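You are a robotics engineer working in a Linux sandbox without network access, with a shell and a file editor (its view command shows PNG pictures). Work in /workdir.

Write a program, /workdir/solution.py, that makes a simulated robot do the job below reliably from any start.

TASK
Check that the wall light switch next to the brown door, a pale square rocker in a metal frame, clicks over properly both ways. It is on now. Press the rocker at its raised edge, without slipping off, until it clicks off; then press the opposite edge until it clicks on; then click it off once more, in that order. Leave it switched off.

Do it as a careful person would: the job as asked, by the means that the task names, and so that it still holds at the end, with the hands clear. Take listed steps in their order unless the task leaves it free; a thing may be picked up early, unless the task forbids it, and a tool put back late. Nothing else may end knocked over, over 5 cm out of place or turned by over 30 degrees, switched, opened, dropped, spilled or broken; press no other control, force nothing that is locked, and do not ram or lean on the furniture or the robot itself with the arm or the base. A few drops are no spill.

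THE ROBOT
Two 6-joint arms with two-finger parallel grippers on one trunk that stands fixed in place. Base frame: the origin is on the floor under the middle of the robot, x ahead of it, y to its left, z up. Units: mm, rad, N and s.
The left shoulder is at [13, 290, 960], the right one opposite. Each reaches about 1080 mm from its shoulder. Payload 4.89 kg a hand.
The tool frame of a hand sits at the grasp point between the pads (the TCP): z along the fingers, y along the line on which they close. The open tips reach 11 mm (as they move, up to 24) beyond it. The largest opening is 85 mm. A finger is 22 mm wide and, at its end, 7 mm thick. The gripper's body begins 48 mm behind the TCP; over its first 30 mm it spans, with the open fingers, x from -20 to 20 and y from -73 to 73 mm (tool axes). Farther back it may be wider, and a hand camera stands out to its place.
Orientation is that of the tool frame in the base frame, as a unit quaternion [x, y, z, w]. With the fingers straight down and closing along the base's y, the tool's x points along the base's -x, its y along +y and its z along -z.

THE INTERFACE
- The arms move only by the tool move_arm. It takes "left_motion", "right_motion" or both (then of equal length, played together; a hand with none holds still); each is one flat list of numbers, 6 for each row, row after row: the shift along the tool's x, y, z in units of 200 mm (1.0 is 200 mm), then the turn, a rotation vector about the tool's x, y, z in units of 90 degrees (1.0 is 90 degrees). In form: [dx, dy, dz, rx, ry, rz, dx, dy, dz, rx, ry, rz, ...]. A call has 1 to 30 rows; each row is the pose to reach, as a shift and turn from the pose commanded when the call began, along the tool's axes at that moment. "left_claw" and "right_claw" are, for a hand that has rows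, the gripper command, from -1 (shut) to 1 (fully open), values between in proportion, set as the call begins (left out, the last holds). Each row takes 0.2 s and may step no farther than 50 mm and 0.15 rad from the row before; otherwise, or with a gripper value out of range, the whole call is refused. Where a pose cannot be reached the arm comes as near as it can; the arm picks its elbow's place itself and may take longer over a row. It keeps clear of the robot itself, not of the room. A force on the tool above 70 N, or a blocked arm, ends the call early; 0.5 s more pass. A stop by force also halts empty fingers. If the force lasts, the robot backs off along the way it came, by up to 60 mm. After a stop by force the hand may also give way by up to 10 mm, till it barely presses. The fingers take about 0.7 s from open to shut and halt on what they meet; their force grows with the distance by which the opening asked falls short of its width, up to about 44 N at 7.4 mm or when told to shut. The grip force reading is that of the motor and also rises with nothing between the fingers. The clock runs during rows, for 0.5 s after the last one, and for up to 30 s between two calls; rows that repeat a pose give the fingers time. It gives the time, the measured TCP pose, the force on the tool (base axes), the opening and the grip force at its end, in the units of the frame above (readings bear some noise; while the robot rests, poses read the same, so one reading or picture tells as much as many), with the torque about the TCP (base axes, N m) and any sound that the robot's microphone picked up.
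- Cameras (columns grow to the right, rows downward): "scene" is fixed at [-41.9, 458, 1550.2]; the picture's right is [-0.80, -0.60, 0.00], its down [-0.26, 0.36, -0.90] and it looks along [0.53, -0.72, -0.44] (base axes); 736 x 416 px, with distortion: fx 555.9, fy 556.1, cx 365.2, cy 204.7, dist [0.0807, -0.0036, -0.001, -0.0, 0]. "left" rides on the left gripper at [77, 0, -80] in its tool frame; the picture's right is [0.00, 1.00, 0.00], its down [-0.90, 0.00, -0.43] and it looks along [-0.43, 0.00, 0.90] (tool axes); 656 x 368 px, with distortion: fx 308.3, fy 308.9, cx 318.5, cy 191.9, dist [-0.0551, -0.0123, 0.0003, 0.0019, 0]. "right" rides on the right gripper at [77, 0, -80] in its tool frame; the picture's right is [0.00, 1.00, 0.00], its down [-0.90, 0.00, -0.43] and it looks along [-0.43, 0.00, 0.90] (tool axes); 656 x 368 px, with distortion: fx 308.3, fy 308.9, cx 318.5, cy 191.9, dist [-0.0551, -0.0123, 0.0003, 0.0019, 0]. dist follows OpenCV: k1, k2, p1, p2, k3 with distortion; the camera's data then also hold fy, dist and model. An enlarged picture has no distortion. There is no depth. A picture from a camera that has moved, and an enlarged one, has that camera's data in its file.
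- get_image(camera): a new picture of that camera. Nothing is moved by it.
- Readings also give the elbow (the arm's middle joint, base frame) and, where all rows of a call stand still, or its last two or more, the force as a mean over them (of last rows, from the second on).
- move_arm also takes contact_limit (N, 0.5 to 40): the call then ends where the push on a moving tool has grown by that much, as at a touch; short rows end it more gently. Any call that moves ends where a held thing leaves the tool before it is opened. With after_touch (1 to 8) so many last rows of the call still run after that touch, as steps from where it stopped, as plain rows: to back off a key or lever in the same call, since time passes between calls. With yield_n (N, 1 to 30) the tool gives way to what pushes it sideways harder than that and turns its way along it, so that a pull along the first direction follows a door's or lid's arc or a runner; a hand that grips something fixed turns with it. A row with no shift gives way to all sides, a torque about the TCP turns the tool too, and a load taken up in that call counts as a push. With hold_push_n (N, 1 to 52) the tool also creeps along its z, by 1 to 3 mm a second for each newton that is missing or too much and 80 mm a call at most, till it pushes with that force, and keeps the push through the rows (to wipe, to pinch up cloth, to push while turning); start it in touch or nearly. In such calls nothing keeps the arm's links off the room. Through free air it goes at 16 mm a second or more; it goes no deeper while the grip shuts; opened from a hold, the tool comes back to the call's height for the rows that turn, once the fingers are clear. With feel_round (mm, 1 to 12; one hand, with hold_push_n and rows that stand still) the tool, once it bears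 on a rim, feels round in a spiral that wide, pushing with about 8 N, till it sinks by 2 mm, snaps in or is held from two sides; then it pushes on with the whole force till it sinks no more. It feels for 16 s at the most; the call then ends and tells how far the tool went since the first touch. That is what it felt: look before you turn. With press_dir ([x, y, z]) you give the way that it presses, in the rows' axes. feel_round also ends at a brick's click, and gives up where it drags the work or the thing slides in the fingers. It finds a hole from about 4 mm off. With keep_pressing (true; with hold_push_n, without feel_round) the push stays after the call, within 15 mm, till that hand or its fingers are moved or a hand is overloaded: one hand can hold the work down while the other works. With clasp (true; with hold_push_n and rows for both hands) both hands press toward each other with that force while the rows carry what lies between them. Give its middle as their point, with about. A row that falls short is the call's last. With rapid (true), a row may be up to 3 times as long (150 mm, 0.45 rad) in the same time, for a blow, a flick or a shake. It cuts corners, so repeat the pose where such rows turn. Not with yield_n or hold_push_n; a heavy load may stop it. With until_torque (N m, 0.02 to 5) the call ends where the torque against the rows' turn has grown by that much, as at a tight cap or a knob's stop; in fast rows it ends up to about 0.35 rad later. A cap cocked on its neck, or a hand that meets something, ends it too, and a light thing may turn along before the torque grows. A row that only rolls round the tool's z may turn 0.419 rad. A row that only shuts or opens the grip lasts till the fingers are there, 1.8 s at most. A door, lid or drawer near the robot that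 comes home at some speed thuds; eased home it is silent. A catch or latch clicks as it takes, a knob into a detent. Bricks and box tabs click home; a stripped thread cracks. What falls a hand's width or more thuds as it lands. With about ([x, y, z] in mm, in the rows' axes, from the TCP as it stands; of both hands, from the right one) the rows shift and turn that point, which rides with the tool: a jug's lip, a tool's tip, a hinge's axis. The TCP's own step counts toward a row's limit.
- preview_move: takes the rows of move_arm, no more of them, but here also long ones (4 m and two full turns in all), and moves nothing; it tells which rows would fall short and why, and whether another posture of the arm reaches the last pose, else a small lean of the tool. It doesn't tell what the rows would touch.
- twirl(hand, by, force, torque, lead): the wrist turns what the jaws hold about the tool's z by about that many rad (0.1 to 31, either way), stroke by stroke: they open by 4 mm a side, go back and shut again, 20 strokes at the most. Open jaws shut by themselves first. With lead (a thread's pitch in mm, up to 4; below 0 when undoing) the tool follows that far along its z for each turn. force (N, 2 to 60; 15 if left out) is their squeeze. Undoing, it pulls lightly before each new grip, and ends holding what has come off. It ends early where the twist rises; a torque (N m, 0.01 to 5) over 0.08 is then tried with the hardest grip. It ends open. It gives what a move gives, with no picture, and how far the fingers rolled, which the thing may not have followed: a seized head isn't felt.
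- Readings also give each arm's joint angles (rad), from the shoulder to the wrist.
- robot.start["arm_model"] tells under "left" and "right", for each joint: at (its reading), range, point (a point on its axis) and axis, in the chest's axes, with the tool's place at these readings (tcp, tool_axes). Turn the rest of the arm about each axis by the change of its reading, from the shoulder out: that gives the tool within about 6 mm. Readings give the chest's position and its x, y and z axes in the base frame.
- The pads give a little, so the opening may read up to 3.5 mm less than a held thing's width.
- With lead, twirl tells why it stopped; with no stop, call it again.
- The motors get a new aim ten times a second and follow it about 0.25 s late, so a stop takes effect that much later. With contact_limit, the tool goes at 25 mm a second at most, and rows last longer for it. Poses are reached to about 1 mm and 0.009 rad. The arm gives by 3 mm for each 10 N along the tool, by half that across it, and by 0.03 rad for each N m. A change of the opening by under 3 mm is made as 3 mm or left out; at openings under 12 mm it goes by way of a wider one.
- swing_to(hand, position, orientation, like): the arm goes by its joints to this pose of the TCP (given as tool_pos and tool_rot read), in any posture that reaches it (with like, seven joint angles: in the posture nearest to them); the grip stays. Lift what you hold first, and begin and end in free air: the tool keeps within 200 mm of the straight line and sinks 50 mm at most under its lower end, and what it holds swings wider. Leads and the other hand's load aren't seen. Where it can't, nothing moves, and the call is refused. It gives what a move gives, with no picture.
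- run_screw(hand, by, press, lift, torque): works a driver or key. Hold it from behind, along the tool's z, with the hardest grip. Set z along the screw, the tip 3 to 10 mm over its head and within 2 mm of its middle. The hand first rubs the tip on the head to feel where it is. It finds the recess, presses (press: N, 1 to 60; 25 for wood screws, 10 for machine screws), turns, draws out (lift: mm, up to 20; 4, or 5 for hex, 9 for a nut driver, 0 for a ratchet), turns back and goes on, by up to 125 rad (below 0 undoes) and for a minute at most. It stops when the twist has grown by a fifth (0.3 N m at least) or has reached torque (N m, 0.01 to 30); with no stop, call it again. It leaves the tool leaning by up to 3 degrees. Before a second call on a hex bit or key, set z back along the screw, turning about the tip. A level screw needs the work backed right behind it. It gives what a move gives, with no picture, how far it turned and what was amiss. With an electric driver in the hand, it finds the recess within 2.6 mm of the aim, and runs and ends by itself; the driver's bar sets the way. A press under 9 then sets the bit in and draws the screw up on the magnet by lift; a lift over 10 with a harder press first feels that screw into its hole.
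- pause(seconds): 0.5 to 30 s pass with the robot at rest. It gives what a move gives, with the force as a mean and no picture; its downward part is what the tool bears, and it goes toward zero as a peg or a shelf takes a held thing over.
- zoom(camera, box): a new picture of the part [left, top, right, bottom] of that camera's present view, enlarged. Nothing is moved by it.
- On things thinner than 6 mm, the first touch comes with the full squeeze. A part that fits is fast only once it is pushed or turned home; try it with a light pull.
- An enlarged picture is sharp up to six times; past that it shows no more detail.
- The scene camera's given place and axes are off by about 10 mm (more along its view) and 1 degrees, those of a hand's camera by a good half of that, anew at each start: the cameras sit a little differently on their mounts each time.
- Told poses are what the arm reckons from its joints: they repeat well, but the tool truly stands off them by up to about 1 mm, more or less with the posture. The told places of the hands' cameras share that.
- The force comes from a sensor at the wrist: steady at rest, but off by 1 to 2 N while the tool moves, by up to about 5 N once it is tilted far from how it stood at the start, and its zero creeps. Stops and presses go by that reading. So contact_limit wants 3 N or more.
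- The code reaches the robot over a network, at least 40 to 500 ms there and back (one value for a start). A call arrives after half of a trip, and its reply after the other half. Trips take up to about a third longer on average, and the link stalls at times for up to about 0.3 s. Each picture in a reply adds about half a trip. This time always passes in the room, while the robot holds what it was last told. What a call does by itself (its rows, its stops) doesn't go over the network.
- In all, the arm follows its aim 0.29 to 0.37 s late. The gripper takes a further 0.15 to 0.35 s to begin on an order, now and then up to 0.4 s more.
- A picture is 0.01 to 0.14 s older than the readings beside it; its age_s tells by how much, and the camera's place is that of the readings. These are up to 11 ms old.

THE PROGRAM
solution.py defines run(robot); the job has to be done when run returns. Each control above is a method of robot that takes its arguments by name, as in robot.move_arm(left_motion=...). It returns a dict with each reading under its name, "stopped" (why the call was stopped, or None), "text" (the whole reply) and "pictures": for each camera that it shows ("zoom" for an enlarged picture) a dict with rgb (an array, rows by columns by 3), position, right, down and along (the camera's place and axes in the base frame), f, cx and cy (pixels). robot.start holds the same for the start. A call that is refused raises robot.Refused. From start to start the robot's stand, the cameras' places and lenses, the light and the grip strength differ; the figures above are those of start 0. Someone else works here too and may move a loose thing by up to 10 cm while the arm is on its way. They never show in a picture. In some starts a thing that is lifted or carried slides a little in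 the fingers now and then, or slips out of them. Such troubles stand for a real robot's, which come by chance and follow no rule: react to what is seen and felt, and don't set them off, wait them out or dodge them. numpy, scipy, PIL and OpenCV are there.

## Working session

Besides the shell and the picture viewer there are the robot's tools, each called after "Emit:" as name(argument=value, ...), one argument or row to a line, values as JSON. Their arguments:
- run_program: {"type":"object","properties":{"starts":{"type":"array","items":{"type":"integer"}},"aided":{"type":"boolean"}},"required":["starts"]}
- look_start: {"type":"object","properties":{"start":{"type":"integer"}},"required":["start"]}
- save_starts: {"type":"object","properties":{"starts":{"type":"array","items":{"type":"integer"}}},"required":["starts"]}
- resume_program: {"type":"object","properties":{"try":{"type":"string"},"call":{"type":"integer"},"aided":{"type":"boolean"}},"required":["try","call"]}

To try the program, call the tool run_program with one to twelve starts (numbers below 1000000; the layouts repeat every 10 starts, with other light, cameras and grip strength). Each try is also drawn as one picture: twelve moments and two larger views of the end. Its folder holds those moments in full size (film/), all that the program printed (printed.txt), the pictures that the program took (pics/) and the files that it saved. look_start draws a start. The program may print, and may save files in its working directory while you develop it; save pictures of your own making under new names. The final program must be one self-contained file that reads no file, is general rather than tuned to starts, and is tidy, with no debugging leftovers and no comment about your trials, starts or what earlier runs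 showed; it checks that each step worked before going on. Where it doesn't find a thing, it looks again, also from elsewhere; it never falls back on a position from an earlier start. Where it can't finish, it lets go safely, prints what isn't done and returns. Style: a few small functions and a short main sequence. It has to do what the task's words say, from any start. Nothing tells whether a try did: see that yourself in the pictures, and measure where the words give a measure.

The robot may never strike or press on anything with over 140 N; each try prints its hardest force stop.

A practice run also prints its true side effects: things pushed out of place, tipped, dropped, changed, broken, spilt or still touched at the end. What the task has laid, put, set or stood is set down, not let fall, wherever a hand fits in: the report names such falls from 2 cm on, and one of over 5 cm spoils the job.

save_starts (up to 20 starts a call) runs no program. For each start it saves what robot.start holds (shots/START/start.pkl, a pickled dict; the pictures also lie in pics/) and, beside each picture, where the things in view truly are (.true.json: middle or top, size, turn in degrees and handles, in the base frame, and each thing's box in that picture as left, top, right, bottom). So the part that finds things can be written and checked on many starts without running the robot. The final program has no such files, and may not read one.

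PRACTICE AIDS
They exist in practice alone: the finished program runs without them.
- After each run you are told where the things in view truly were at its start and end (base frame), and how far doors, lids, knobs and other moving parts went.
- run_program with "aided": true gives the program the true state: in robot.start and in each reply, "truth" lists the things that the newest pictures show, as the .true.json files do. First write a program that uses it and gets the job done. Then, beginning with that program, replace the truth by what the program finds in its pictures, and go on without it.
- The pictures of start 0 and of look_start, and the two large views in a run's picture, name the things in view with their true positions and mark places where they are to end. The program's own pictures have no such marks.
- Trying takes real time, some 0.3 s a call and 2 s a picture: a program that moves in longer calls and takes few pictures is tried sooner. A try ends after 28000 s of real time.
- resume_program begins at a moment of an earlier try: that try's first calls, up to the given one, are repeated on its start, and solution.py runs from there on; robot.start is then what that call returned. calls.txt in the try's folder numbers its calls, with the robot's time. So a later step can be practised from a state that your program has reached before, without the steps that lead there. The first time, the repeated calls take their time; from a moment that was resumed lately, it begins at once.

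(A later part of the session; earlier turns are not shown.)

Emit:
run_program(
  starts=[0],
)

```text
start 0: the program ran to its end; ended at 4 s after 19 calls; force stops 0; side effects: none; picture: runs/002_start0/film.png
truly, at the start (base frame, mm): light switch rocker middle [485.0, 0.0, 1143.0], turned to 7.0 degrees (shut -7.0, open 7.0)
truly, at the end (base frame, mm): light switch rocker middle [485.0, 0.0, 1143.0], turned to 7.0 degrees (shut -7.0, open 7.0)
truly, parts that move: light switch rocker turns from -7 (shut) to 7 (open) degrees: 7 at the start, 7 to 7 on the way, 7 at the end
[330, 0, 1143] every row is in reach
left 45 [400, 0, 1143] every row is in reach
left 45 [470, 0, 1143] every row is in reach
left 65 [330, 0, 1143] every row is in reach
left 65 [400, 0, 1143] every row is in reach
left 65 [470, 0, 1143] every row is in reach
left 90 [330, 0, 1143] left hand would fall short: row 14 (row 14: the arm would meet the robot's body; short by 8.0 mm and 0.052 rad; no clear posture reaches the last pose from here; it does with the tool turned by [0.0, 0.0, -0.262] rad about the base axes)
left 90 [400, 0, 1143] every row is in reach
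left 90 [470, 0, 1143] every row is in reach
right 45 [330, 0, 1143] every row is in reach
right 45 [400, 0, 1143] every row is in reach
right 45 [470, 0, 1143] every row is in reach
right 65 [330, 0, 1143] every row is in reach
right 65 [400, 0, 1143] every row is in reach
right 65 [470, 0, 1143] every row is in reach
right 90 [330, 0, 1143] right hand would fall short: row 14 (row 14: the arm would meet the robot's body; short by 6.0 mm and 0.052 rad; no clear posture reaches the last pose from here; it does with the tool turned by [0.0, 0.262, 0.0] rad about the base axes)
right 90 [400, 0, 1143] every row is in reach
right 90 [470, 0, 1143] every row is in reach
dict_keys(['stopped', 'text', 'every row is in reach', 'pictures'])
t: 4.2
left_tool_pos: [347.5, 172.2, 1336.2]
left_tool_rot: [0.002, 1.0, 0.0, 0.0]
left_force: [0.2, 0.1, -0.1]
left_mean force: [-0.05, -0.01, 0.02]
left_wrist_torque: [-0.01, 0.03, 0.0]
left_finger_gap: 85.1
left_grasp_force: 0.0
left_joint angles: [0.351, -0.194, 0.0, 1.225, 1.033, 1.573, 0.347]
left_elbow: [-18.9, 441.0, 1377.1]
right_tool_pos: [354.6, -158.2, 1248.8]
right_tool_rot: [0.001, 1.0, 0.002, -0.001]
right_force: [0.1, -0.3, -0.1]
right_mean force: [0.07, -0.06, 0.07]
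right_wrist_torque: [0.05, 0.0, 0.0]
right_finger_gap: 85.1
right_grasp_force: 0.0
right_joint angles: [0.377, -0.246, 0.0, 1.51, 1.264, 1.567, 0.379]
right_elbow: [-38.9, -452.0, 1372.1]
chest position: [-0.0, -0.1, 960.0]
chest axes: [[1.0, 0.0, 0.0], [0.0, 1.0, 0.0], [0.0, 0.0, 1.0]] dict_keys(['stopped', 'text', 't', 'left_tool_pos', 'left_tool_rot', 'left_force', 'left_mean force', 'left_wrist_torque', 'left_finger_gap', 'left_grasp_force', 'left_joint angles', 'left_elbow', 'right_tool_pos', 'right_tool_rot', 'right_force', 'right_mean force', 'right_wrist_torque', 'right_finger_gap', 'right_grasp_force', 'right_joint angles', 'right_elbow', 'chest position', 'chest axes', 'pictures'])
```

View /workdir/runs/002_start0/film.png

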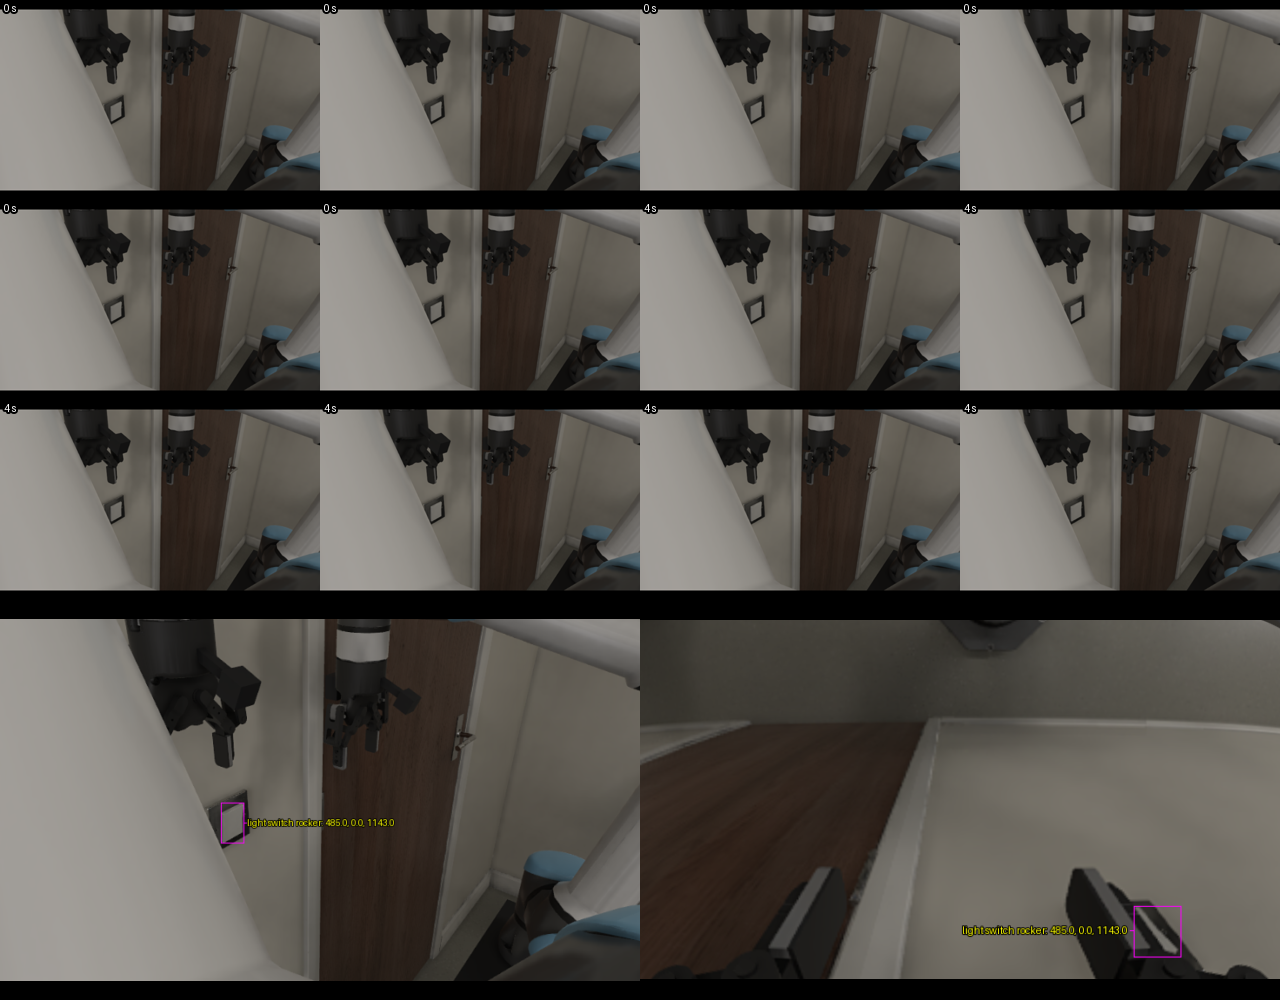

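```bash
cd /workdir; ls -R runs | head -40; python3 -c "
import pickle,json,numpy as np
np.set_printoptions(suppress=True,precision=3,linewidth=200)
for i in range(20):
    s=pickle.load(open(f'shots/{i}/start.pkl','rb'))
    print(i,s['left_tool_rot'],s['right_tool_rot'],s['left_joint angles'],s['right_joint angles'], s['pictures']['left']['f'],s['pictures']['right']['f'],s['pictures']['right']['rgb'].shape)
    for h in ('left','right'):
        from scipy.spatial.transform import Rotation as Rot
        R=Rot.from_quat(s[h+'_tool_rot']).as_matrix();p=s['pictures'][h]
        print('    ',h,R.T@(p['position']-s[h+'_tool_pos']),R.T@p['along'],R.T@p['right'],p['dist'],p['model'])
"
```

```text
runs:
002_start0

runs/002_start0:
calls.txt
film
film.png
pics
printed.txt
solution.py

runs/002_start0/film:
00_0s.png
01_0s.png
02_0s.png
03_0s.png
04_0s.png
05_0s.png
06_4s.png
07_4s.png
08_4s.png
09_4s.png
10_4s.png
11_4s.png

runs/002_start0/pics:
000_left.json
000_left.png
000_right.json
000_right.png
000_scene.json
000_scene.png
0 [0.002, 1.0, 0.0, 0.0] [0.001, 1.0, 0.002, -0.001] [0.351, -0.194, 0.0, 1.225, 1.033, 1.573, 0.347] [0.377, -0.246, 0.0, 1.51, 1.264, 1.567, 0.379] 308.3 308.3 (368, 656, 3)
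     left [ 76.203   0.495 -80.   ] [-0.432 -0.     0.902] [0.001 1.    0.   ] [-0.055 -0.012  0.     0.002  0.   ] radial
     right [ 77.46   -0.133 -80.346] [-0.432 -0.001  0.902] [0.001 1.    0.002] [-0.055 -0.012  0.     0.002  0.   ] radial
1 [0.0, 1.0, 0.0, 0.0] [0.0, 1.0, 0.002, 0.0] [0.351, -0.185, 0.0, 1.206, 1.023, 1.571, 0.353] [0.391, -0.202, 0.0, 1.377, 1.175, 1.567, 0.391] 308.3 308.3 (368, 656, 3)
     left [ 77.6  -0.1 -80.1] [-0.43   0.     0.903] [0.001 1.    0.   ] [-0.055 -0.012  0.     0.002  0.   ] radial
     right [ 76.8     0.021 -80.301] [-0.431 -0.001  0.903] [-0.  1.  0.] [-0.055 -0.012  0.     0.002  0.   ] radial
2 [0.0, 1.0, 0.0, 0.0] [0.0, 1.0, 0.0, 0.0] [0.38, -0.171, 0.0, 1.243, 1.072, 1.569, 0.38] [0.506, -0.08, 0.0, 1.323, 1.243, 1.571, 0.506] 308.3 308.3 (368, 656, 3)
     left [ 76.6   1.4 -80.2] [-0.43   0.     0.903] [ 0.001  1.    -0.   ] [-0.055 -0.012  0.     0.002  0.   ] radial
     right [ 77.3  -0.4 -81. ] [-0.43   0.001  0.903] [ 0.001  1.    -0.001] [-0.055 -0.012  0.     0.002  0.   ] radial
3 [0.0, 1.0, -0.001, 0.002] [0.001, 1.0, 0.002, -0.001] [0.241, -0.127, 0.0, 1.37, 1.246, 1.569, 0.241] [0.398, -0.204, 0.0, 1.414, 1.208, 1.567, 0.4] 308.3 308.3 (368, 656, 3)
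     left [ 77.681  -0.76  -79.91 ] [-0.43   0.003  0.903] [-0.     1.    -0.003] [-0.055 -0.012  0.     0.002  0.   ] radial
     right [ 76.361   0.17  -80.547] [-0.431  0.001  0.902] [-0.     1.    -0.002] [-0.055 -0.012  0.     0.002  0.   ] radial
4 [-0.001, 1.0, 0.0, 0.001] [-0.001, 1.0, 0.0, 0.001] [0.442, -0.113, 0.0, 1.222, 1.11, 1.571, 0.443] [0.323, -0.063, 0.0, 1.415, 1.354, 1.571, 0.321] 308.3 308.3 (368, 656, 3)
     left [ 78.042  -0.944 -80.056] [-0.429 -0.001  0.903] [-0.     1.     0.001] [-0.055 -0.012  0.     0.002  0.   ] radial
     right [ 76.538   0.153 -80.753] [-0.429 -0.001  0.904] [-0.     1.     0.001] [-0.055 -0.012  0.     0.002  0.   ] radial
5 [0.0, 1.0, 0.0, 0.001] [0.0, 1.0, 0.0, 0.0] [0.099, -0.239, 0.0, 1.388, 1.15, 1.571, 0.099] [0.485, -0.11, 0.0, 1.365, 1.255, 1.571, 0.485] 308.3 308.3 (368, 656, 3)
     left [ 77.34   -0.5   -79.855] [-0.429  0.001  0.904] [-0.     1.    -0.001] [-0.055 -0.012  0.     0.002  0.   ] radial
     right [ 76.7   0.  -80.6] [-0.429  0.     0.903] [ 0.  1. -0.] [-0.055 -0.012  0.     0.002  0.   ] radial
6 [-0.001, 1.0, 0.0, 0.0] [0.0, 1.0, 0.0, 0.0] [0.239, -0.127, 0.0, 1.375, 1.25, 1.571, 0.241] [0.38, -0.26, 0.0, 1.58, 1.319, 1.571, 0.379] 308.3 308.3 (368, 656, 3)
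     left [ 77.6    -0.045 -80.1  ] [-0.431 -0.001  0.902] [-0.001  1.     0.001] [-0.055 -0.012  0.     0.002  0.   ] radial
     right [ 76.6  -0.3 -80.1] [-0.431 -0.     0.902] [0. 1. 0.] [-0.055 -0.012  0.     0.002  0.   ] radial
7 [0.0, 1.0, 0.0, 0.0] [0.0, 1.0, 0.002, 0.001] [0.326, -0.058, 0.0, 1.41, 1.354, 1.571, 0.326] [0.372, -0.216, 0.0, 1.363, 1.15, 1.567, 0.372] 308.3 308.3 (368, 656, 3)
     left [ 76.4  -0.9 -79.9] [-0.431 -0.     0.902] [0.001 1.    0.001] [-0.055 -0.012  0.     0.002  0.   ] radial
     right [ 76.739   0.222 -80.653] [-0.43  -0.001  0.903] [-0.     1.     0.001] [-0.055 -0.012  0.     0.002  0.   ] radial
8 [0.0, 1.0, 0.0, 0.0] [0.0, 1.0, 0.0, 0.0] [-0.08, -0.182, 0.0, 1.408, 1.227, 1.571, -0.08] [0.531, -0.077, 0.0, 1.429, 1.353, 1.571, 0.531] 308.3 308.3 (368, 656, 3)
     left [ 78.   -0.3 -80. ] [-0.429 -0.001  0.903] [-0.     1.     0.001] [-0.055 -0.012  0.     0.002  0.   ] radial
     right [ 76.6   0.  -80.5] [-0.429 -0.001  0.903] [-0.001  1.     0.001] [-0.055 -0.012  0.     0.002  0.   ] radial
9 [-0.001, 1.0, 0.0, -0.001] [-0.001, 1.0, 0.0, 0.0] [0.349, -0.234, 0.0, 1.36, 1.124, 1.571, 0.349] [0.435, -0.195, 0.0, 1.531, 1.335, 1.571, 0.435] 308.3 308.3 (368, 656, 3)
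     left [ 76.561  -0.547 -79.947] [-0.43  -0.001  0.903] [-0.001  1.     0.   ] [-0.055 -0.012  0.     0.002  0.   ] radial
     right [ 76.999   0.554 -80.3  ] [-0.429 -0.001  0.903] [-0.001  1.     0.001] [-0.055 -0.012  0.     0.002  0.   ] radial
10 [0.0, 1.0, 0.0, -0.001] [-0.001, 1.0, 0.0, 0.0] [0.244, -0.119, 0.0, 1.361, 1.241, 1.571, 0.244] [0.461, -0.08, 0.0, 1.164, 1.084, 1.571, 0.459] 308.3 308.3 (368, 656, 3)
     left [ 77.16   -1.2   -79.846] [-0.431 -0.001  0.902] [0.001 1.    0.001] [-0.055 -0.012  0.     0.002  0.   ] radial
     right [ 76.499   0.453 -81.   ] [-0.43  -0.     0.903] [-0.  1.  0.] [-0.055 -0.012  0.     0.002  0.   ] radial
11 [0.0, 1.0, 0.0, 0.001] [-0.001, 1.0, 0.0, 0.0] [0.312, -0.075, 0.0, 1.428, 1.354, 1.573, 0.312] [0.162, -0.23, 0.0, 1.557, 1.326, 1.571, 0.162] 308.3 308.3 (368, 656, 3)
     left [ 77.941  -0.9   -79.756] [-0.431  0.001  0.902] [ 0.001  1.    -0.001] [-0.055 -0.012  0.     0.002  0.   ] radial
     right [ 76.7     0.153 -80.7  ] [-0.431  0.001  0.902] [-0.     1.    -0.001] [-0.055 -0.012  0.     0.002  0.   ] radial
12 [0.0, 1.0, 0.0, -0.001] [0.0, 1.0, 0.0, 0.0] [0.147, -0.223, 0.0, 1.463, 1.237, 1.571, 0.147] [0.433, -0.175, 0.0, 1.421, 1.246, 1.571, 0.433] 308.3 308.3 (368, 656, 3)
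     left [ 75.86    1.    -80.148] [-0.432 -0.001  0.902] [0.    1.    0.001] [-0.055 -0.012  0.     0.002  0.   ] radial
     right [ 77.3  -0.1 -80.8] [-0.431 -0.     0.902] [0.001 1.    0.001] [-0.055 -0.012  0.     0.002  0.   ] radial
13 [0.0, 1.0, 0.0, 0.001] [0.0, 1.0, 0.002, 0.0] [0.365, -0.187, 0.0, 1.241, 1.056, 1.571, 0.365] [0.461, -0.093, 0.0, 1.208, 1.117, 1.567, 0.461] 308.3 308.3 (368, 656, 3)
     left [ 76.64   -1.1   -80.253] [-0.43   0.     0.903] [-0.001  1.    -0.001] [-0.055 -0.012  0.     0.002  0.   ] radial
     right [ 76.5     0.622 -80.498] [-0.431  0.     0.902] [-0.  1. -0.] [-0.055 -0.012  0.     0.002  0.   ] radial
14 [-0.001, 1.0, -0.001, -0.001] [0.0, 1.0, 0.002, 0.0] [0.342, -0.194, 0.0, 1.215, 1.018, 1.567, 0.342] [0.407, -0.159, 0.0, 1.276, 1.119, 1.567, 0.408] 308.3 308.3 (368, 656, 3)
     left [ 76.757   1.493 -80.05 ] [-0.43  -0.001  0.903] [-0.001  1.    -0.   ] [-0.055 -0.012  0.     0.002  0.   ] radial
     right [ 77.     -0.378 -80.602] [-0.429 -0.001  0.903] [-0.001  1.     0.001] [-0.055 -0.012  0.     0.002  0.   ] radial
15 [0.0, 1.0, -0.002, 0.0] [0.0, 1.0, 0.0, 0.0] [0.229, -0.162, 0.0, 1.503, 1.342, 1.567, 0.229] [0.469, -0.126, 0.0, 1.365, 1.239, 1.571, 0.469] 308.3 308.3 (368, 656, 3)
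     left [ 76.     -1.02  -80.097] [-0.431 -0.     0.903] [0.    1.    0.001] [-0.055 -0.012  0.     0.002  0.   ] radial
     right [ 77.    0.6 -80.8] [-0.431 -0.001  0.902] [-0.001  1.     0.001] [-0.055 -0.012  0.     0.002  0.   ] radial
16 [0.0, 1.0, 0.0, 0.0] [0.0, 1.0, 0.0, 0.0] [0.319, -0.213, 0.0, 1.211, 0.998, 1.571, 0.319] [0.178, -0.187, 0.0, 1.414, 1.227, 1.571, 0.178] 308.3 308.3 (368, 656, 3)
     left [ 77.9   0.5 -79.9] [-0.43  -0.     0.903] [0. 1. 0.] [-0.055 -0.012  0.     0.002  0.   ] radial
     right [ 76.5  -0.3 -80.6] [-0.43   0.001  0.903] [ 0.001  1.    -0.   ] [-0.055 -0.012  0.     0.002  0.   ] radial
17 [-0.001, 1.0, 0.0, -0.001] [0.001, 1.0, 0.001, 0.0] [0.363, -0.197, 0.0, 1.279, 1.08, 1.571, 0.365] [0.391, -0.173, 0.0, 1.279, 1.107, 1.569, 0.393] 308.3 308.3 (368, 656, 3)
     left [ 75.959   0.652 -80.248] [-0.431  0.     0.902] [ 0.  1. -0.] [-0.055 -0.012  0.     0.002  0.   ] radial
     right [ 77.6     0.007 -81.   ] [-0.431 -0.001  0.902] [0.    1.    0.001] [-0.055 -0.012  0.     0.002  0.   ] radial
18 [0.0, 1.0, 0.0, 0.0] [-0.001, 1.0, 0.0, 0.0] [0.052, -0.284, 0.0, 1.433, 1.148, 1.571, 0.051] [0.436, -0.115, 0.0, 1.208, 1.093, 1.571, 0.436] 308.3 308.3 (368, 656, 3)
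     left [ 76.7   0.9 -79.9] [-0.43   0.     0.903] [-0.001  1.    -0.001] [-0.055 -0.012  0.     0.002  0.   ] radial
     right [ 77.101  -0.446 -80.3  ] [-0.43   0.     0.903] [-0.001  1.    -0.001] [-0.055 -0.012  0.     0.002  0.   ] radial
19 [-0.001, 1.0, 0.0, 0.0] [0.001, 1.0, 0.0, 0.001] [0.197, -0.194, 0.0, 1.527, 1.335, 1.571, 0.199] [0.279, -0.093, 0.0, 1.37, 1.278, 1.571, 0.279] 308.3 308.3 (368, 656, 3)
     left [ 77.799   0.756 -80.1  ] [-0.43  -0.001  0.902] [0.001 1.    0.001] [-0.055 -0.012  0.     0.002  0.   ] radial
     right [ 76.637  -0.753 -80.953] [-0.429  0.001  0.903] [0.003 1.    0.   ] [-0.055 -0.012  0.     0.002  0.   ] radial
```

```bash
cd /workdir; cat > solution.py <<'E'
import numpy as np, pickle
from scipy.spatial.transform import Rotation as Rot
DOWN=np.diag([-1.,1,-1])
def ori(pitch,yaw=0,roll=0):
    return Rot.from_euler('z',yaw,degrees=True).as_matrix()@Rot.from_euler('y',-pitch,degrees=True).as_matrix()@DOWN@Rot.from_euler('z',roll,degrees=True).as_matrix()
def rows_to(p0,R0,p1,R1,n=None):
    d=R0.T@(p1-p0); rv=Rot.from_matrix(R0.T@R1).as_rotvec()
    n=n or int(max(1,np.ceil(np.linalg.norm(d)/40),np.ceil(np.linalg.norm(rv)/0.12)))
    return [float(v) for k in list(range(1,n+1))+[n] for v in np.r_[d*k/n/200,rv*k/n/(np.pi/2)]]
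def run(robot):
    st={'s':robot.start}; log=[]
    def pose(h):
        s=st['s'];return np.array(s[h+'_tool_pos']),Rot.from_quat(s[h+'_tool_rot']).as_matrix()
    def go(h,p,R,**k):
        r=robot.move_arm(**{h+'_motion':rows_to(*pose(h),np.array(p,float),R)},**k); st['s']=r
        print(h,p,r['stopped'],r[h+'_tool_pos'],r[h+'_joint angles'],r[h+'_elbow'],r[h+'_force'],list(r['pictures']))
        log.append(r); return r
    c=np.array(robot.start['truth'][0]['centre'] if isinstance(robot.start['truth'],list) else robot.start['truth']['things'][0]['centre'])
    print(c)
    go('right',[320,-300,1300],DOWN)
    p,R=pose('left')
    go('left',[320,p[1],p[2]],DOWN,left_claw=-1)
    r=go('left',[320,40,1200],ori(65)); print(r['text'])
    for d in ([-70,0,60],[-70,-50,60],[-70,50,60]):
        r=go('left',c+d,ori(65))
        pic=r['pictures']['left']; v=c-pic['position']; u=pic['cx']+pic['f']*v@pic['right']/(v@pic['along']); w=pic['cy']+pic['f']*v@pic['down']/(v@pic['along'])
        z=robot.zoom(camera='left',box=[int(u-100),int(w-100),int(u+100),int(w+100)]); log.append(z); print(z['text'],{k:(v if k!='rgb' else v.shape) for k,v in z['pictures']['zoom'].items()})
    pickle.dump(log,open('log.pkl','wb'))
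E
```

```text
(no output)
```

Emit:
run_program(
  starts=[0],
  aided=true,
)

```text
start 0: the program crashed; ended at 8 s after 4 calls; force stops 0; side effects: none; picture: runs/003_start0/film.png
truly, at the start (base frame, mm): light switch rocker middle [485.0, 0.0, 1143.0], turned to 7.0 degrees (shut -7.0, open 7.0)
truly, at the end (base frame, mm): light switch rocker middle [485.0, 0.0, 1143.0], turned to 7.0 degrees (shut -7.0, open 7.0)
truly, parts that move: light switch rocker turns from -7 (shut) to 7 (open) degrees: 7 at the start, 7 to 7 on the way, 7 at the end
[ 485.    0. 1143.]
right [320, -300, 1300] None [319.5, -300.1, 1299.9] [-0.054, -0.45, 0.0, 1.489, 1.038, 1.571, -0.054] [-124.9, -403.0, 1342.8] [-0.2, 0.1, -1.1] []
left [320, np.float64(172.2), np.float64(1336.2)] None [320.2, 172.4, 1335.9] [0.38, -0.241, 0.0, 1.26, 1.023, 1.573, 0.377] [-36.9, 450.9, 1372.9] [0.3, 0.0, -0.2] []
left [320, 40, 1200] None [319.8, 39.5, 1200.4] [1.107, -0.185, 0.0, 2.129, 2.702, 2.517, 0.712] [18.9, 487.0, 1378.0] [1.0, -0.6, -1.7] []
t: 6.0
left_tool_pos: [319.8, 39.5, 1200.4]
left_tool_rot: [-0.003, 0.844, 0.0, 0.536]
left_force: [1.0, -0.6, -1.7]
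left_wrist_torque: [0.05, -0.19, 0.04]
left_finger_gap: 0.0
left_grasp_force: 35.3
left_joint angles: [1.107, -0.185, 0.0, 2.129, 2.702, 2.517, 0.712]
left_elbow: [18.9, 487.0, 1378.0]
right_tool_pos: [319.7, -300.0, 1299.9]
right_tool_rot: [0.0, 1.0, -0.001, 0.0]
right_force: [-0.3, -0.5, -0.4]
right_wrist_torque: [0.06, -0.05, 0.01]
right_finger_gap: 85.1
right_grasp_force: 0.1
right_joint angles: [-0.052, -0.45, 0.0, 1.487, 1.038, 1.573, -0.052]
right_elbow: [-124.1, -402.8, 1343.1]
left joints allow a turn about the tool's z of: [3.665, -2.269]
chest position: [-0.0, -0.1, 960.0]
chest axes: [[1.0, 0.0, 0.0], [0.0, 1.0, 0.0], [0.0, 0.0, 1.0]]
left [ 415.    0. 1203.] None [415.2, 0.1, 1202.6] [0.949, -0.002, 0.0, 1.988, 2.882, 2.4, 0.531] [54.0, 415.9, 1384.9] [0.6, -0.9, -1.9] []
Traceback (most recent call last):
  File "solution.py", line 26, in run
    pic=r['pictures']['left']; v=c-pic['position']; u=pic['cx']+pic['f']*v@pic['right']/(v@pic['along']); w=pic['cy']+pic['f']*v@pic['down']/(v@pic['along'])
        ~~~~~~~~~~~~~^^^^^^^^
KeyError: 'left'
```

```bash
cd /workdir; python3 - <<'E'
s=open('solution.py').read()
s=s.replace("print(r['text'])\n    for d","log.append(robot.get_image(camera='left')); robot.get_image(camera='scene')\n    for d")
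s=s.replace("pic=r['pictures']['left'];","r=robot.get_image(camera='left'); log.append(r); print(r.keys()); pic=r['pictures']['left'];")
open('solution.py','w').write(s)
E
```

```text
(no output)
```

Emit:
run_program(
  starts=[0],
  aided=true,
)

```text
start 0: the program ran to its end; ended at 13 s after 14 calls; force stops 0; side effects: none; picture: runs/004_start0/film.png
truly, at the start (base frame, mm): light switch rocker middle [485.0, 0.0, 1143.0], turned to 7.0 degrees (shut -7.0, open 7.0)
truly, at the end (base frame, mm): light switch rocker middle [485.0, 0.0, 1143.0], turned to 7.0 degrees (shut -7.0, open 7.0)
truly, parts that move: light switch rocker turns from -7 (shut) to 7 (open) degrees: 7 at the start, 7 to 7 on the way, 7 at the end
[ 485.    0. 1143.]
right [320, -300, 1300] None [319.5, -300.1, 1299.9] [-0.054, -0.45, 0.0, 1.489, 1.038, 1.571, -0.054] [-124.9, -403.0, 1342.8] [-0.2, 0.1, -1.1] []
left [320, np.float64(172.2), np.float64(1336.2)] None [320.3, 172.3, 1335.9] [0.38, -0.241, 0.0, 1.26, 1.023, 1.573, 0.377] [-36.9, 450.9, 1372.9] [0.5, 0.1, 0.0] []
left [320, 40, 1200] None [319.2, 39.5, 1200.1] [1.108, -0.185, 0.0, 2.129, 2.698, 2.519, 0.71] [18.9, 487.0, 1378.0] [0.9, -0.7, -1.6] []
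left [ 415.    0. 1203.] None [416.0, 0.2, 1203.6] [0.949, -0.002, 0.0, 1.986, 2.882, 2.4, 0.538] [54.0, 416.0, 1385.0] [0.7, -0.5, -1.7] []
dict_keys(['stopped', 'text', 'taken', 'truth', 'pictures'])
1.83 times; it has an f, cx and cy of its own {'position': array([3.1150e+02, 1.1000e+00, 1.1677e+03]), 'right': array([-0.0031,  1.    , -0.0058]), 'down': array([-0.0115,  0.0057,  0.9999]), 'along': array([0.9999, 0.0032, 0.0114]), 'f': 565.1, 'cx': 333.2, 'cy': 276.9, 'age_s': 0.023, 'rgb': (373, 656, 3)}
left [ 415.  -50. 1203.] None [414.1, -49.2, 1202.4] [1.012, 0.099, 0.0, 1.873, 2.819, 2.443, 0.593] [76.1, 381.1, 1382.9] [1.0, -0.5, -1.7] []
dict_keys(['stopped', 'text', 'taken', 'truth', 'pictures'])
1.81 times; it has an f, cx and cy of its own {'position': array([ 310. ,  -48.1, 1166.7]), 'right': array([ 0.0039,  1.    , -0.001 ]), 'down': array([-0.0071,  0.001 ,  1.    ]), 'along': array([ 1.    , -0.0039,  0.0071]), 'f': 557.1, 'cx': 167.6, 'cy': 271.5, 'age_s': 0.049, 'rgb': (373, 656, 3)}
left [ 415.   50. 1203.] None [415.0, 49.3, 1203.0] [0.874, -0.108, 0.0, 2.094, 2.927, 2.34, 0.471] [25.0, 450.9, 1382.1] [0.8, -1.3, -2.0] []
dict_keys(['stopped', 'text', 'taken', 'truth', 'pictures'])
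1.79 times; it has an f, cx and cy of its own {'position': array([ 310.5,   49.8, 1167.5]), 'right': array([-0.0028,  1.    , -0.0024]), 'down': array([-0.009 ,  0.0024,  1.    ]), 'along': array([1.    , 0.0028, 0.009 ]), 'f': 552.7, 'cx': 496.6, 'cy': 275.2, 'age_s': 0.031, 'rgb': (373, 656, 3)}
```

```bash
cd /workdir; ls runs/004_start0 runs/004_start0/pics; cat > /tmp/mont.py <<'E'
import sys,glob
from PIL import Image,ImageDraw
def mont(files,out,cols=3,W=656,H=373):
    m=Image.new('RGB',(W*cols,H*((len(files)+cols-1)//cols)))
    for k,f in enumerate(files):
        im=Image.open(f).convert('RGB'); im.thumbnail((W,H)); ImageDraw.Draw(im).text((3,3),'/'.join(f.split('/')[-3:]),fill=(255,255,0)); m.paste(im,((k%cols)*W,(k//cols)*H))
    m.save(out)
if __name__=='__main__': mont(sys.argv[3:],sys.argv[1],int(sys.argv[2]))
E
python3 /tmp/mont.py /tmp/a.png 2 $(ls runs/004_start0/pics/*.png | grep -v 000_)
```

```text
runs/004_start0:
calls.txt
film
film.png
log.pkl
pics
printed.txt
solution.py

runs/004_start0/pics:
000_left.json
000_left.png
000_right.json
000_right.png
000_scene.json
000_scene.png
005_left.json
005_left.png
006_scene.json
006_scene.png
008_left.json
008_left.png
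009_zoom.json
009_zoom.png
011_left.json
011_left.png
012_zoom.json
012_zoom.png
015_left.json
015_left.png
016_zoom.json
016_zoom.png
```

View /tmp/a.png

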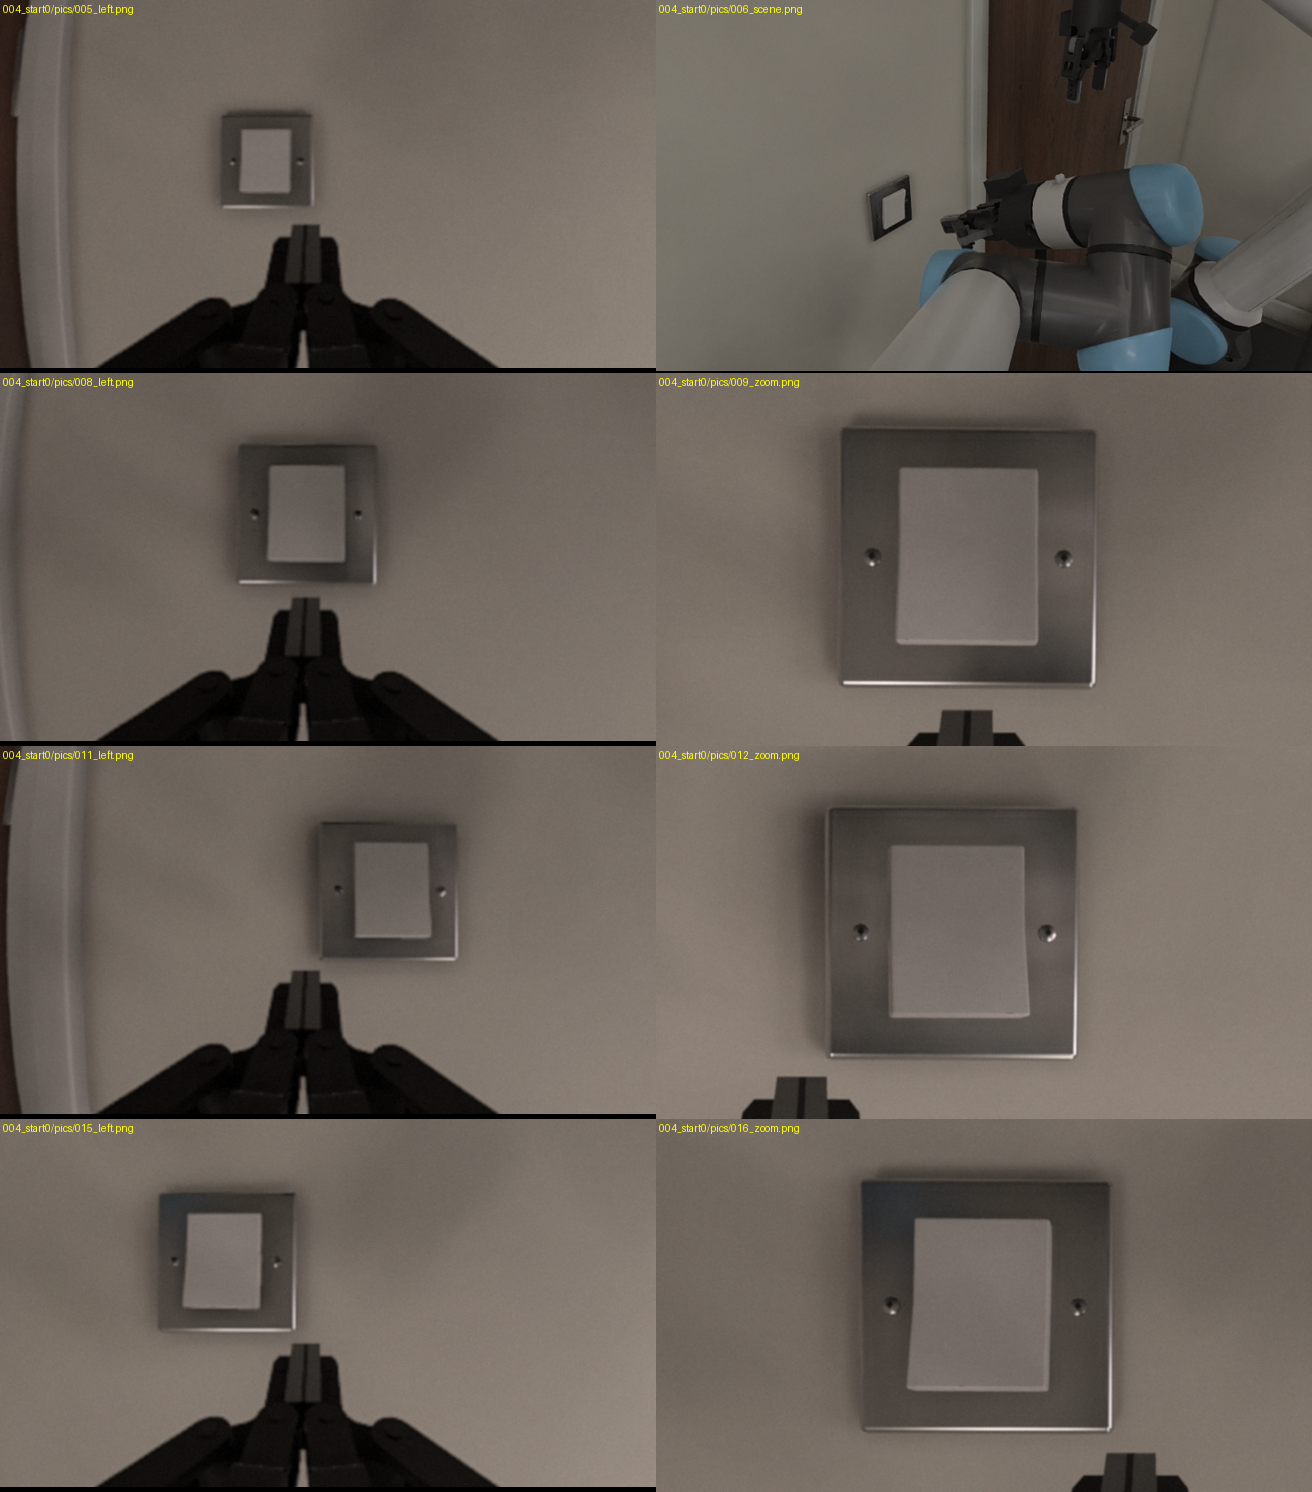

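```bash
cd /workdir; cp solution.py explore1.py; python3 - <<'E'
s=open('solution.py').read()
s=s[:s.index("    for d in (")]
s+='''
    R=ori(65); edge=R@np.array([-11,0,24.])
    def at(x,z): return c+np.array([x,0,z])-edge
    for z in (19,-19):
        go('left',at(-20,z),R); robot.get_image(camera='left')
        for x in np.arange(-12,10,1.5):
            p0,R0=pose('left')
            rows=rows_to(p0,R0,at(x,z),R); rows=rows+rows[-6:]*2
            r=robot.move_arm(left_motion=rows); st['s']=r
            tip=np.array(r['left_tool_pos'])+edge-c
            known=('left_','right_','chest','text','pictures','truth','left joints')
            print(x,tip.round(1),r['left_mean force'],{k:v for k,v in r.items() if not k.startswith(known)},r['truth'] if 0 else '')
            if 'click' in r['text']: print(r['text'])
            if r['left_mean force'][0]<-12: break
        robot.get_image(camera='left');robot.get_image(camera='scene')
        go('left',at(-20,z),R)
        for dy in (-70,70):
            go('left',c+[-60,dy,60],R)
            r=robot.get_image(camera='left'); print(r['truth']); pic=r['pictures']['left']; v=c-pic['position']; u=pic['cx']+pic['f']*v@pic['right']/(v@pic['along']); w=pic['cy']+pic['f']*v@pic['down']/(v@pic['along'])
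            robot.zoom(camera='left',box=[int(u-100),int(w-100),int(u+100),int(w+100)])
'''
open('solution.py','w').write(s)
E
```

```text
(no output)
```

Emit:
run_program(
  starts=[0],
  aided=true,
)

```text
start 0: the program ran to its end; ended at 59 s after 49 calls; force stops 0; side effects: none; picture: runs/005_start0/film.png
truly, at the start (base frame, mm): light switch rocker middle [485.0, 0.0, 1143.0], turned to 7.0 degrees (shut -7.0, open 7.0)
truly, at the end (base frame, mm): light switch rocker middle [485.0, 0.0, 1143.0], turned to 7.0 degrees (shut -7.0, open 7.0)
truly, parts that move: light switch rocker turns from -7 (shut) to 7 (open) degrees: 7 at the start, -7 to 7 on the way, 7 at the end
8.6] [0.6, -0.74, -1.65] {'stopped': None, 't': 37.7} 
-9.0 [ -9.    0.5 -18.8] [0.53, -0.67, -1.93] {'stopped': None, 't': 39.3} 
-7.5 [ -7.5   0.2 -18.6] [0.75, -0.54, -1.99] {'stopped': None, 't': 40.9} 
-6.0 [ -6.    0.2 -19.8] [0.6, -0.72, -1.99] {'stopped': None, 't': 42.5} 
-4.5 [ -4.7  -0.8 -18.4] [-0.01, -0.64, -1.97] {'stopped': None, 't': 44.1} 
-3.0 [ -3.4   0.5 -19.6] [0.59, -0.67, -1.79] {'stopped': None, 't': 45.7} 
-1.5 [ -0.8   0.1 -18.7] [0.97, -0.82, -1.89] {'stopped': None, 't': 47.3, 'heard': 'click'} 
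t: 47.3
left_tool_pos: [457.8, 0.1, 1124.5]
left_tool_rot: [-0.002, 0.844, -0.002, 0.537]
left_force: [0.8, -0.8, -2.2]
left_mean force: [0.97, -0.82, -1.89]
left_wrist_torque: [0.04, -0.25, 0.02]
left_finger_gap: 0.0
left_grasp_force: 33.9
left_joint angles: [0.871, 0.148, 0.0, 2.061, 3.154, 2.335, 0.473]
left_elbow: [95.0, 366.9, 1380.1]
right_tool_pos: [319.7, -299.8, 1300.1]
right_tool_rot: [0.0, 1.0, -0.001, 0.0]
right_force: [-1.1, -0.7, -0.7]
right_mean force: [-1.16, -0.73, -0.64]
right_wrist_torque: [0.1, -0.14, 0.02]
right_finger_gap: 85.1
right_grasp_force: 0.2
right_joint angles: [-0.052, -0.45, 0.0, 1.487, 1.038, 1.573, -0.051]
right_elbow: [-123.9, -403.0, 1342.8]
left joints allow a turn about the tool's z of: [3.491, -2.443]
chest position: [-0.0, -0.1, 960.0]
chest axes: [[1.0, 0.0, 0.0], [0.0, 1.0, 0.0], [0.0, 0.0, 1.0]]
heard: click
0.0 [ -0.6  -0.6 -19.8] [-0.57, -0.33, -1.38] {'stopped': None, 't': 48.9} 
1.5 [ -0.6  -0.5 -19.6] [-5.62, -0.76, -1.83] {'stopped': None, 't': 50.5} 
3.0 [ -0.5  -0.2 -19.3] [-16.37, -0.79, -2.71] {'stopped': None, 't': 52.2} 
left [ 438.59981223    0.         1124.17345262] None [444.7, 1.0, 1125.3] [0.897, 0.138, 0.0, 2.077, 3.152, 2.367, 0.483] [91.1, 370.0, 1381.0] [1.3, -0.7, -2.2] []
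left [ 425.  -70. 1203.] None [424.2, -70.0, 1203.3] [1.018, 0.152, 0.0, 1.812, 2.812, 2.45, 0.6] [88.0, 362.0, 1380.0] [1.0, -1.1, -2.1] []
[{'name': 'light switch rocker', 'centre': [485.0, 0.0, 1143.0], 'handles': [[485.0, 0.0, 1123.0]], 'moves': 'turns', 'axis': [0.0, -1.0, 0.0], 'pivot': [486.0, 0.0, 1143.0], 'now': 7.0, 'shut_open': [-7.0, 7.0]}]
left [ 425.   70. 1203.] None [425.7, 69.6, 1203.2] [0.813, -0.141, 0.0, 2.128, 2.96, 2.288, 0.417] [14.0, 459.1, 1380.8] [1.0, -0.8, -1.9] []
[{'name': 'light switch rocker', 'centre': [485.0, 0.0, 1143.0], 'handles': [[485.0, 0.0, 1123.0]], 'moves': 'turns', 'axis': [0.0, -1.0, 0.0], 'pivot': [486.0, 0.0, 1143.0], 'now': 7.0, 'shut_open': [-7.0, 7.0]}]
```

```bash
cd /workdir; grep -v -E '^(left_|right_|chest|left joints)' runs/005_start0/printed.txt | cut -c1-200; python3 /tmp/mont.py /tmp/a.png 3 $(ls runs/005_start0/pics/*.png | grep -v -E '000_|005_l|006_s')
```

```text
[ 485.    0. 1143.]
right [320, -300, 1300] None [319.5, -299.9, 1300.1] [-0.054, -0.45, 0.0, 1.487, 1.038, 1.571, -0.052] [-123.9, -403.0, 1342.8] [-0.6, -0.1, -1.1] []
left [320, np.float64(172.1), np.float64(1336.2)] None [319.8, 172.0, 1335.9] [0.382, -0.241, 0.0, 1.26, 1.023, 1.573, 0.379] [-36.9, 450.9, 1372.9] [0.2, -0.2, -0.2] []
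left [320, 40, 1200] None [319.9, 40.8, 1200.6] [1.105, -0.188, 0.0, 2.131, 2.7, 2.515, 0.712] [17.9, 488.2, 1378.0] [1.1, -0.6, -1.5] []
left [ 438.59981223    0.         1162.17345262] None [439.4, -0.2, 1161.5] [0.906, 0.075, 0.0, 2.028, 3.025, 2.367, 0.494] [73.8, 391.0, 1384.1] [0.5, -0.7, -1.4] []
-12.0 [-12.7  -0.9  19.5] [0.83, -0.73, -1.73] {'stopped': None, 't': 10.2} 
-10.5 [-11.    0.4  18.7] [0.81, -0.75, -1.66] {'stopped': None, 't': 11.8} 
-9.0 [-8.6  0.  19.1] [1.02, -0.84, -1.91] {'stopped': None, 't': 13.4} 
-7.5 [-6.8 -0.3 19.3] [0.93, -0.68, -1.87] {'stopped': None, 't': 15.0} 
-6.0 [-6.8 -0.3 19.4] [0.95, -0.59, -1.87] {'stopped': None, 't': 16.6} 
-4.5 [-4.8  0.1 18.1] [-0.11, -0.32, -1.7] {'stopped': None, 't': 18.3} 
-3.0 [-2.7  0.5 18.8] [0.77, -0.83, -1.84] {'stopped': None, 't': 19.9, 'heard': 'click'} 
t: 19.9
heard: click
-1.5 [-1.3  0.3 19.5] [0.91, -0.72, -1.84] {'stopped': None, 't': 21.5} 
0.0 [-0.6 -0.2 19. ] [-2.69, -0.06, -1.65] {'stopped': None, 't': 23.1} 
1.5 [-0.6 -0.3 18.9] [-7.38, 1.63, -1.68] {'stopped': None, 't': 24.7} 
3.0 [-0.6 -0.2 18.9] [-15.49, 0.52, -1.65] {'stopped': None, 't': 26.3} 
left [ 438.59981223    0.         1162.17345262] None [444.8, 0.3, 1162.2] [0.894, 0.079, 0.0, 2.028, 3.04, 2.354, 0.482] [75.8, 389.0, 1384.0] [1.6, -0.4, -2.3] []
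left [ 425.  -70. 1203.] None [425.4, -70.1, 1203.3] [1.016, 0.154, 0.0, 1.81, 2.812, 2.45, 0.597] [87.8, 361.0, 1380.1] [1.0, -0.4, -1.9] []
[{'name': 'light switch rocker', 'centre': [485.0, 0.0, 1143.0], 'handles': [[481.0, 0.0, 1123.0]], 'moves': 'turns', 'axis': [0.0, -1.0, 0.0], 'pivot': [486.0, 0.0, 1143.0], 'now': -7.0, 'shut_open':
left [ 425.   70. 1203.] None [424.5, 70.0, 1203.0] [0.817, -0.143, 0.0, 2.128, 2.957, 2.293, 0.421] [14.1, 458.9, 1381.0] [1.0, -1.3, -2.2] []
[{'name': 'light switch rocker', 'centre': [485.0, 0.0, 1143.0], 'handles': [[481.0, 0.0, 1123.0]], 'moves': 'turns', 'axis': [0.0, -1.0, 0.0], 'pivot': [486.0, 0.0, 1143.0], 'now': -7.0, 'shut_open':
left [ 438.59981223    0.         1124.17345262] None [438.6, 0.3, 1123.4] [0.906, 0.129, 0.0, 2.086, 3.136, 2.367, 0.492] [88.9, 372.0, 1380.9] [0.4, -0.6, -1.4] []
-12.0 [-11.7  -0.2 -18.8] [0.64, -0.86, -1.69] {'stopped': None, 't': 36.0} 
-10.5 [-10.6  -0.4 -18.6] [0.6, -0.74, -1.65] {'stopped': None, 't': 37.7} 
-9.0 [ -9.    0.5 -18.8] [0.53, -0.67, -1.93] {'stopped': None, 't': 39.3} 
-7.5 [ -7.5   0.2 -18.6] [0.75, -0.54, -1.99] {'stopped': None, 't': 40.9} 
-6.0 [ -6.    0.2 -19.8] [0.6, -0.72, -1.99] {'stopped': None, 't': 42.5} 
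-4.5 [ -4.7  -0.8 -18.4] [-0.01, -0.64, -1.97] {'stopped': None, 't': 44.1} 
-3.0 [ -3.4   0.5 -19.6] [0.59, -0.67, -1.79] {'stopped': None, 't': 45.7} 
-1.5 [ -0.8   0.1 -18.7] [0.97, -0.82, -1.89] {'stopped': None, 't': 47.3, 'heard': 'click'} 
t: 47.3
heard: click
0.0 [ -0.6  -0.6 -19.8] [-0.57, -0.33, -1.38] {'stopped': None, 't': 48.9} 
1.5 [ -0.6  -0.5 -19.6] [-5.62, -0.76, -1.83] {'stopped': None, 't': 50.5} 
3.0 [ -0.5  -0.2 -19.3] [-16.37, -0.79, -2.71] {'stopped': None, 't': 52.2} 
left [ 438.59981223    0.         1124.17345262] None [444.7, 1.0, 1125.3] [0.897, 0.138, 0.0, 2.077, 3.152, 2.367, 0.483] [91.1, 370.0, 1381.0] [1.3, -0.7, -2.2] []
left [ 425.  -70. 1203.] None [424.2, -70.0, 1203.3] [1.018, 0.152, 0.0, 1.812, 2.812, 2.45, 0.6] [88.0, 362.0, 1380.0] [1.0, -1.1, -2.1] []
[{'name': 'light switch rocker', 'centre': [485.0, 0.0, 1143.0], 'handles': [[485.0, 0.0, 1123.0]], 'moves': 'turns', 'axis': [0.0, -1.0, 0.0], 'pivot': [486.0, 0.0, 1143.0], 'now': 7.0, 'shut_open': 
left [ 425.   70. 1203.] None [425.7, 69.6, 1203.2] [0.813, -0.141, 0.0, 2.128, 2.96, 2.288, 0.417] [14.0, 459.1, 1380.8] [1.0, -0.8, -1.9] []
[{'name': 'light switch rocker', 'centre': [485.0, 0.0, 1143.0], 'handles': [[485.0, 0.0, 1123.0]], 'moves': 'turns', 'axis': [0.0, -1.0, 0.0], 'pivot': [486.0, 0.0, 1143.0], 'now': 7.0, 'shut_open': 
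```

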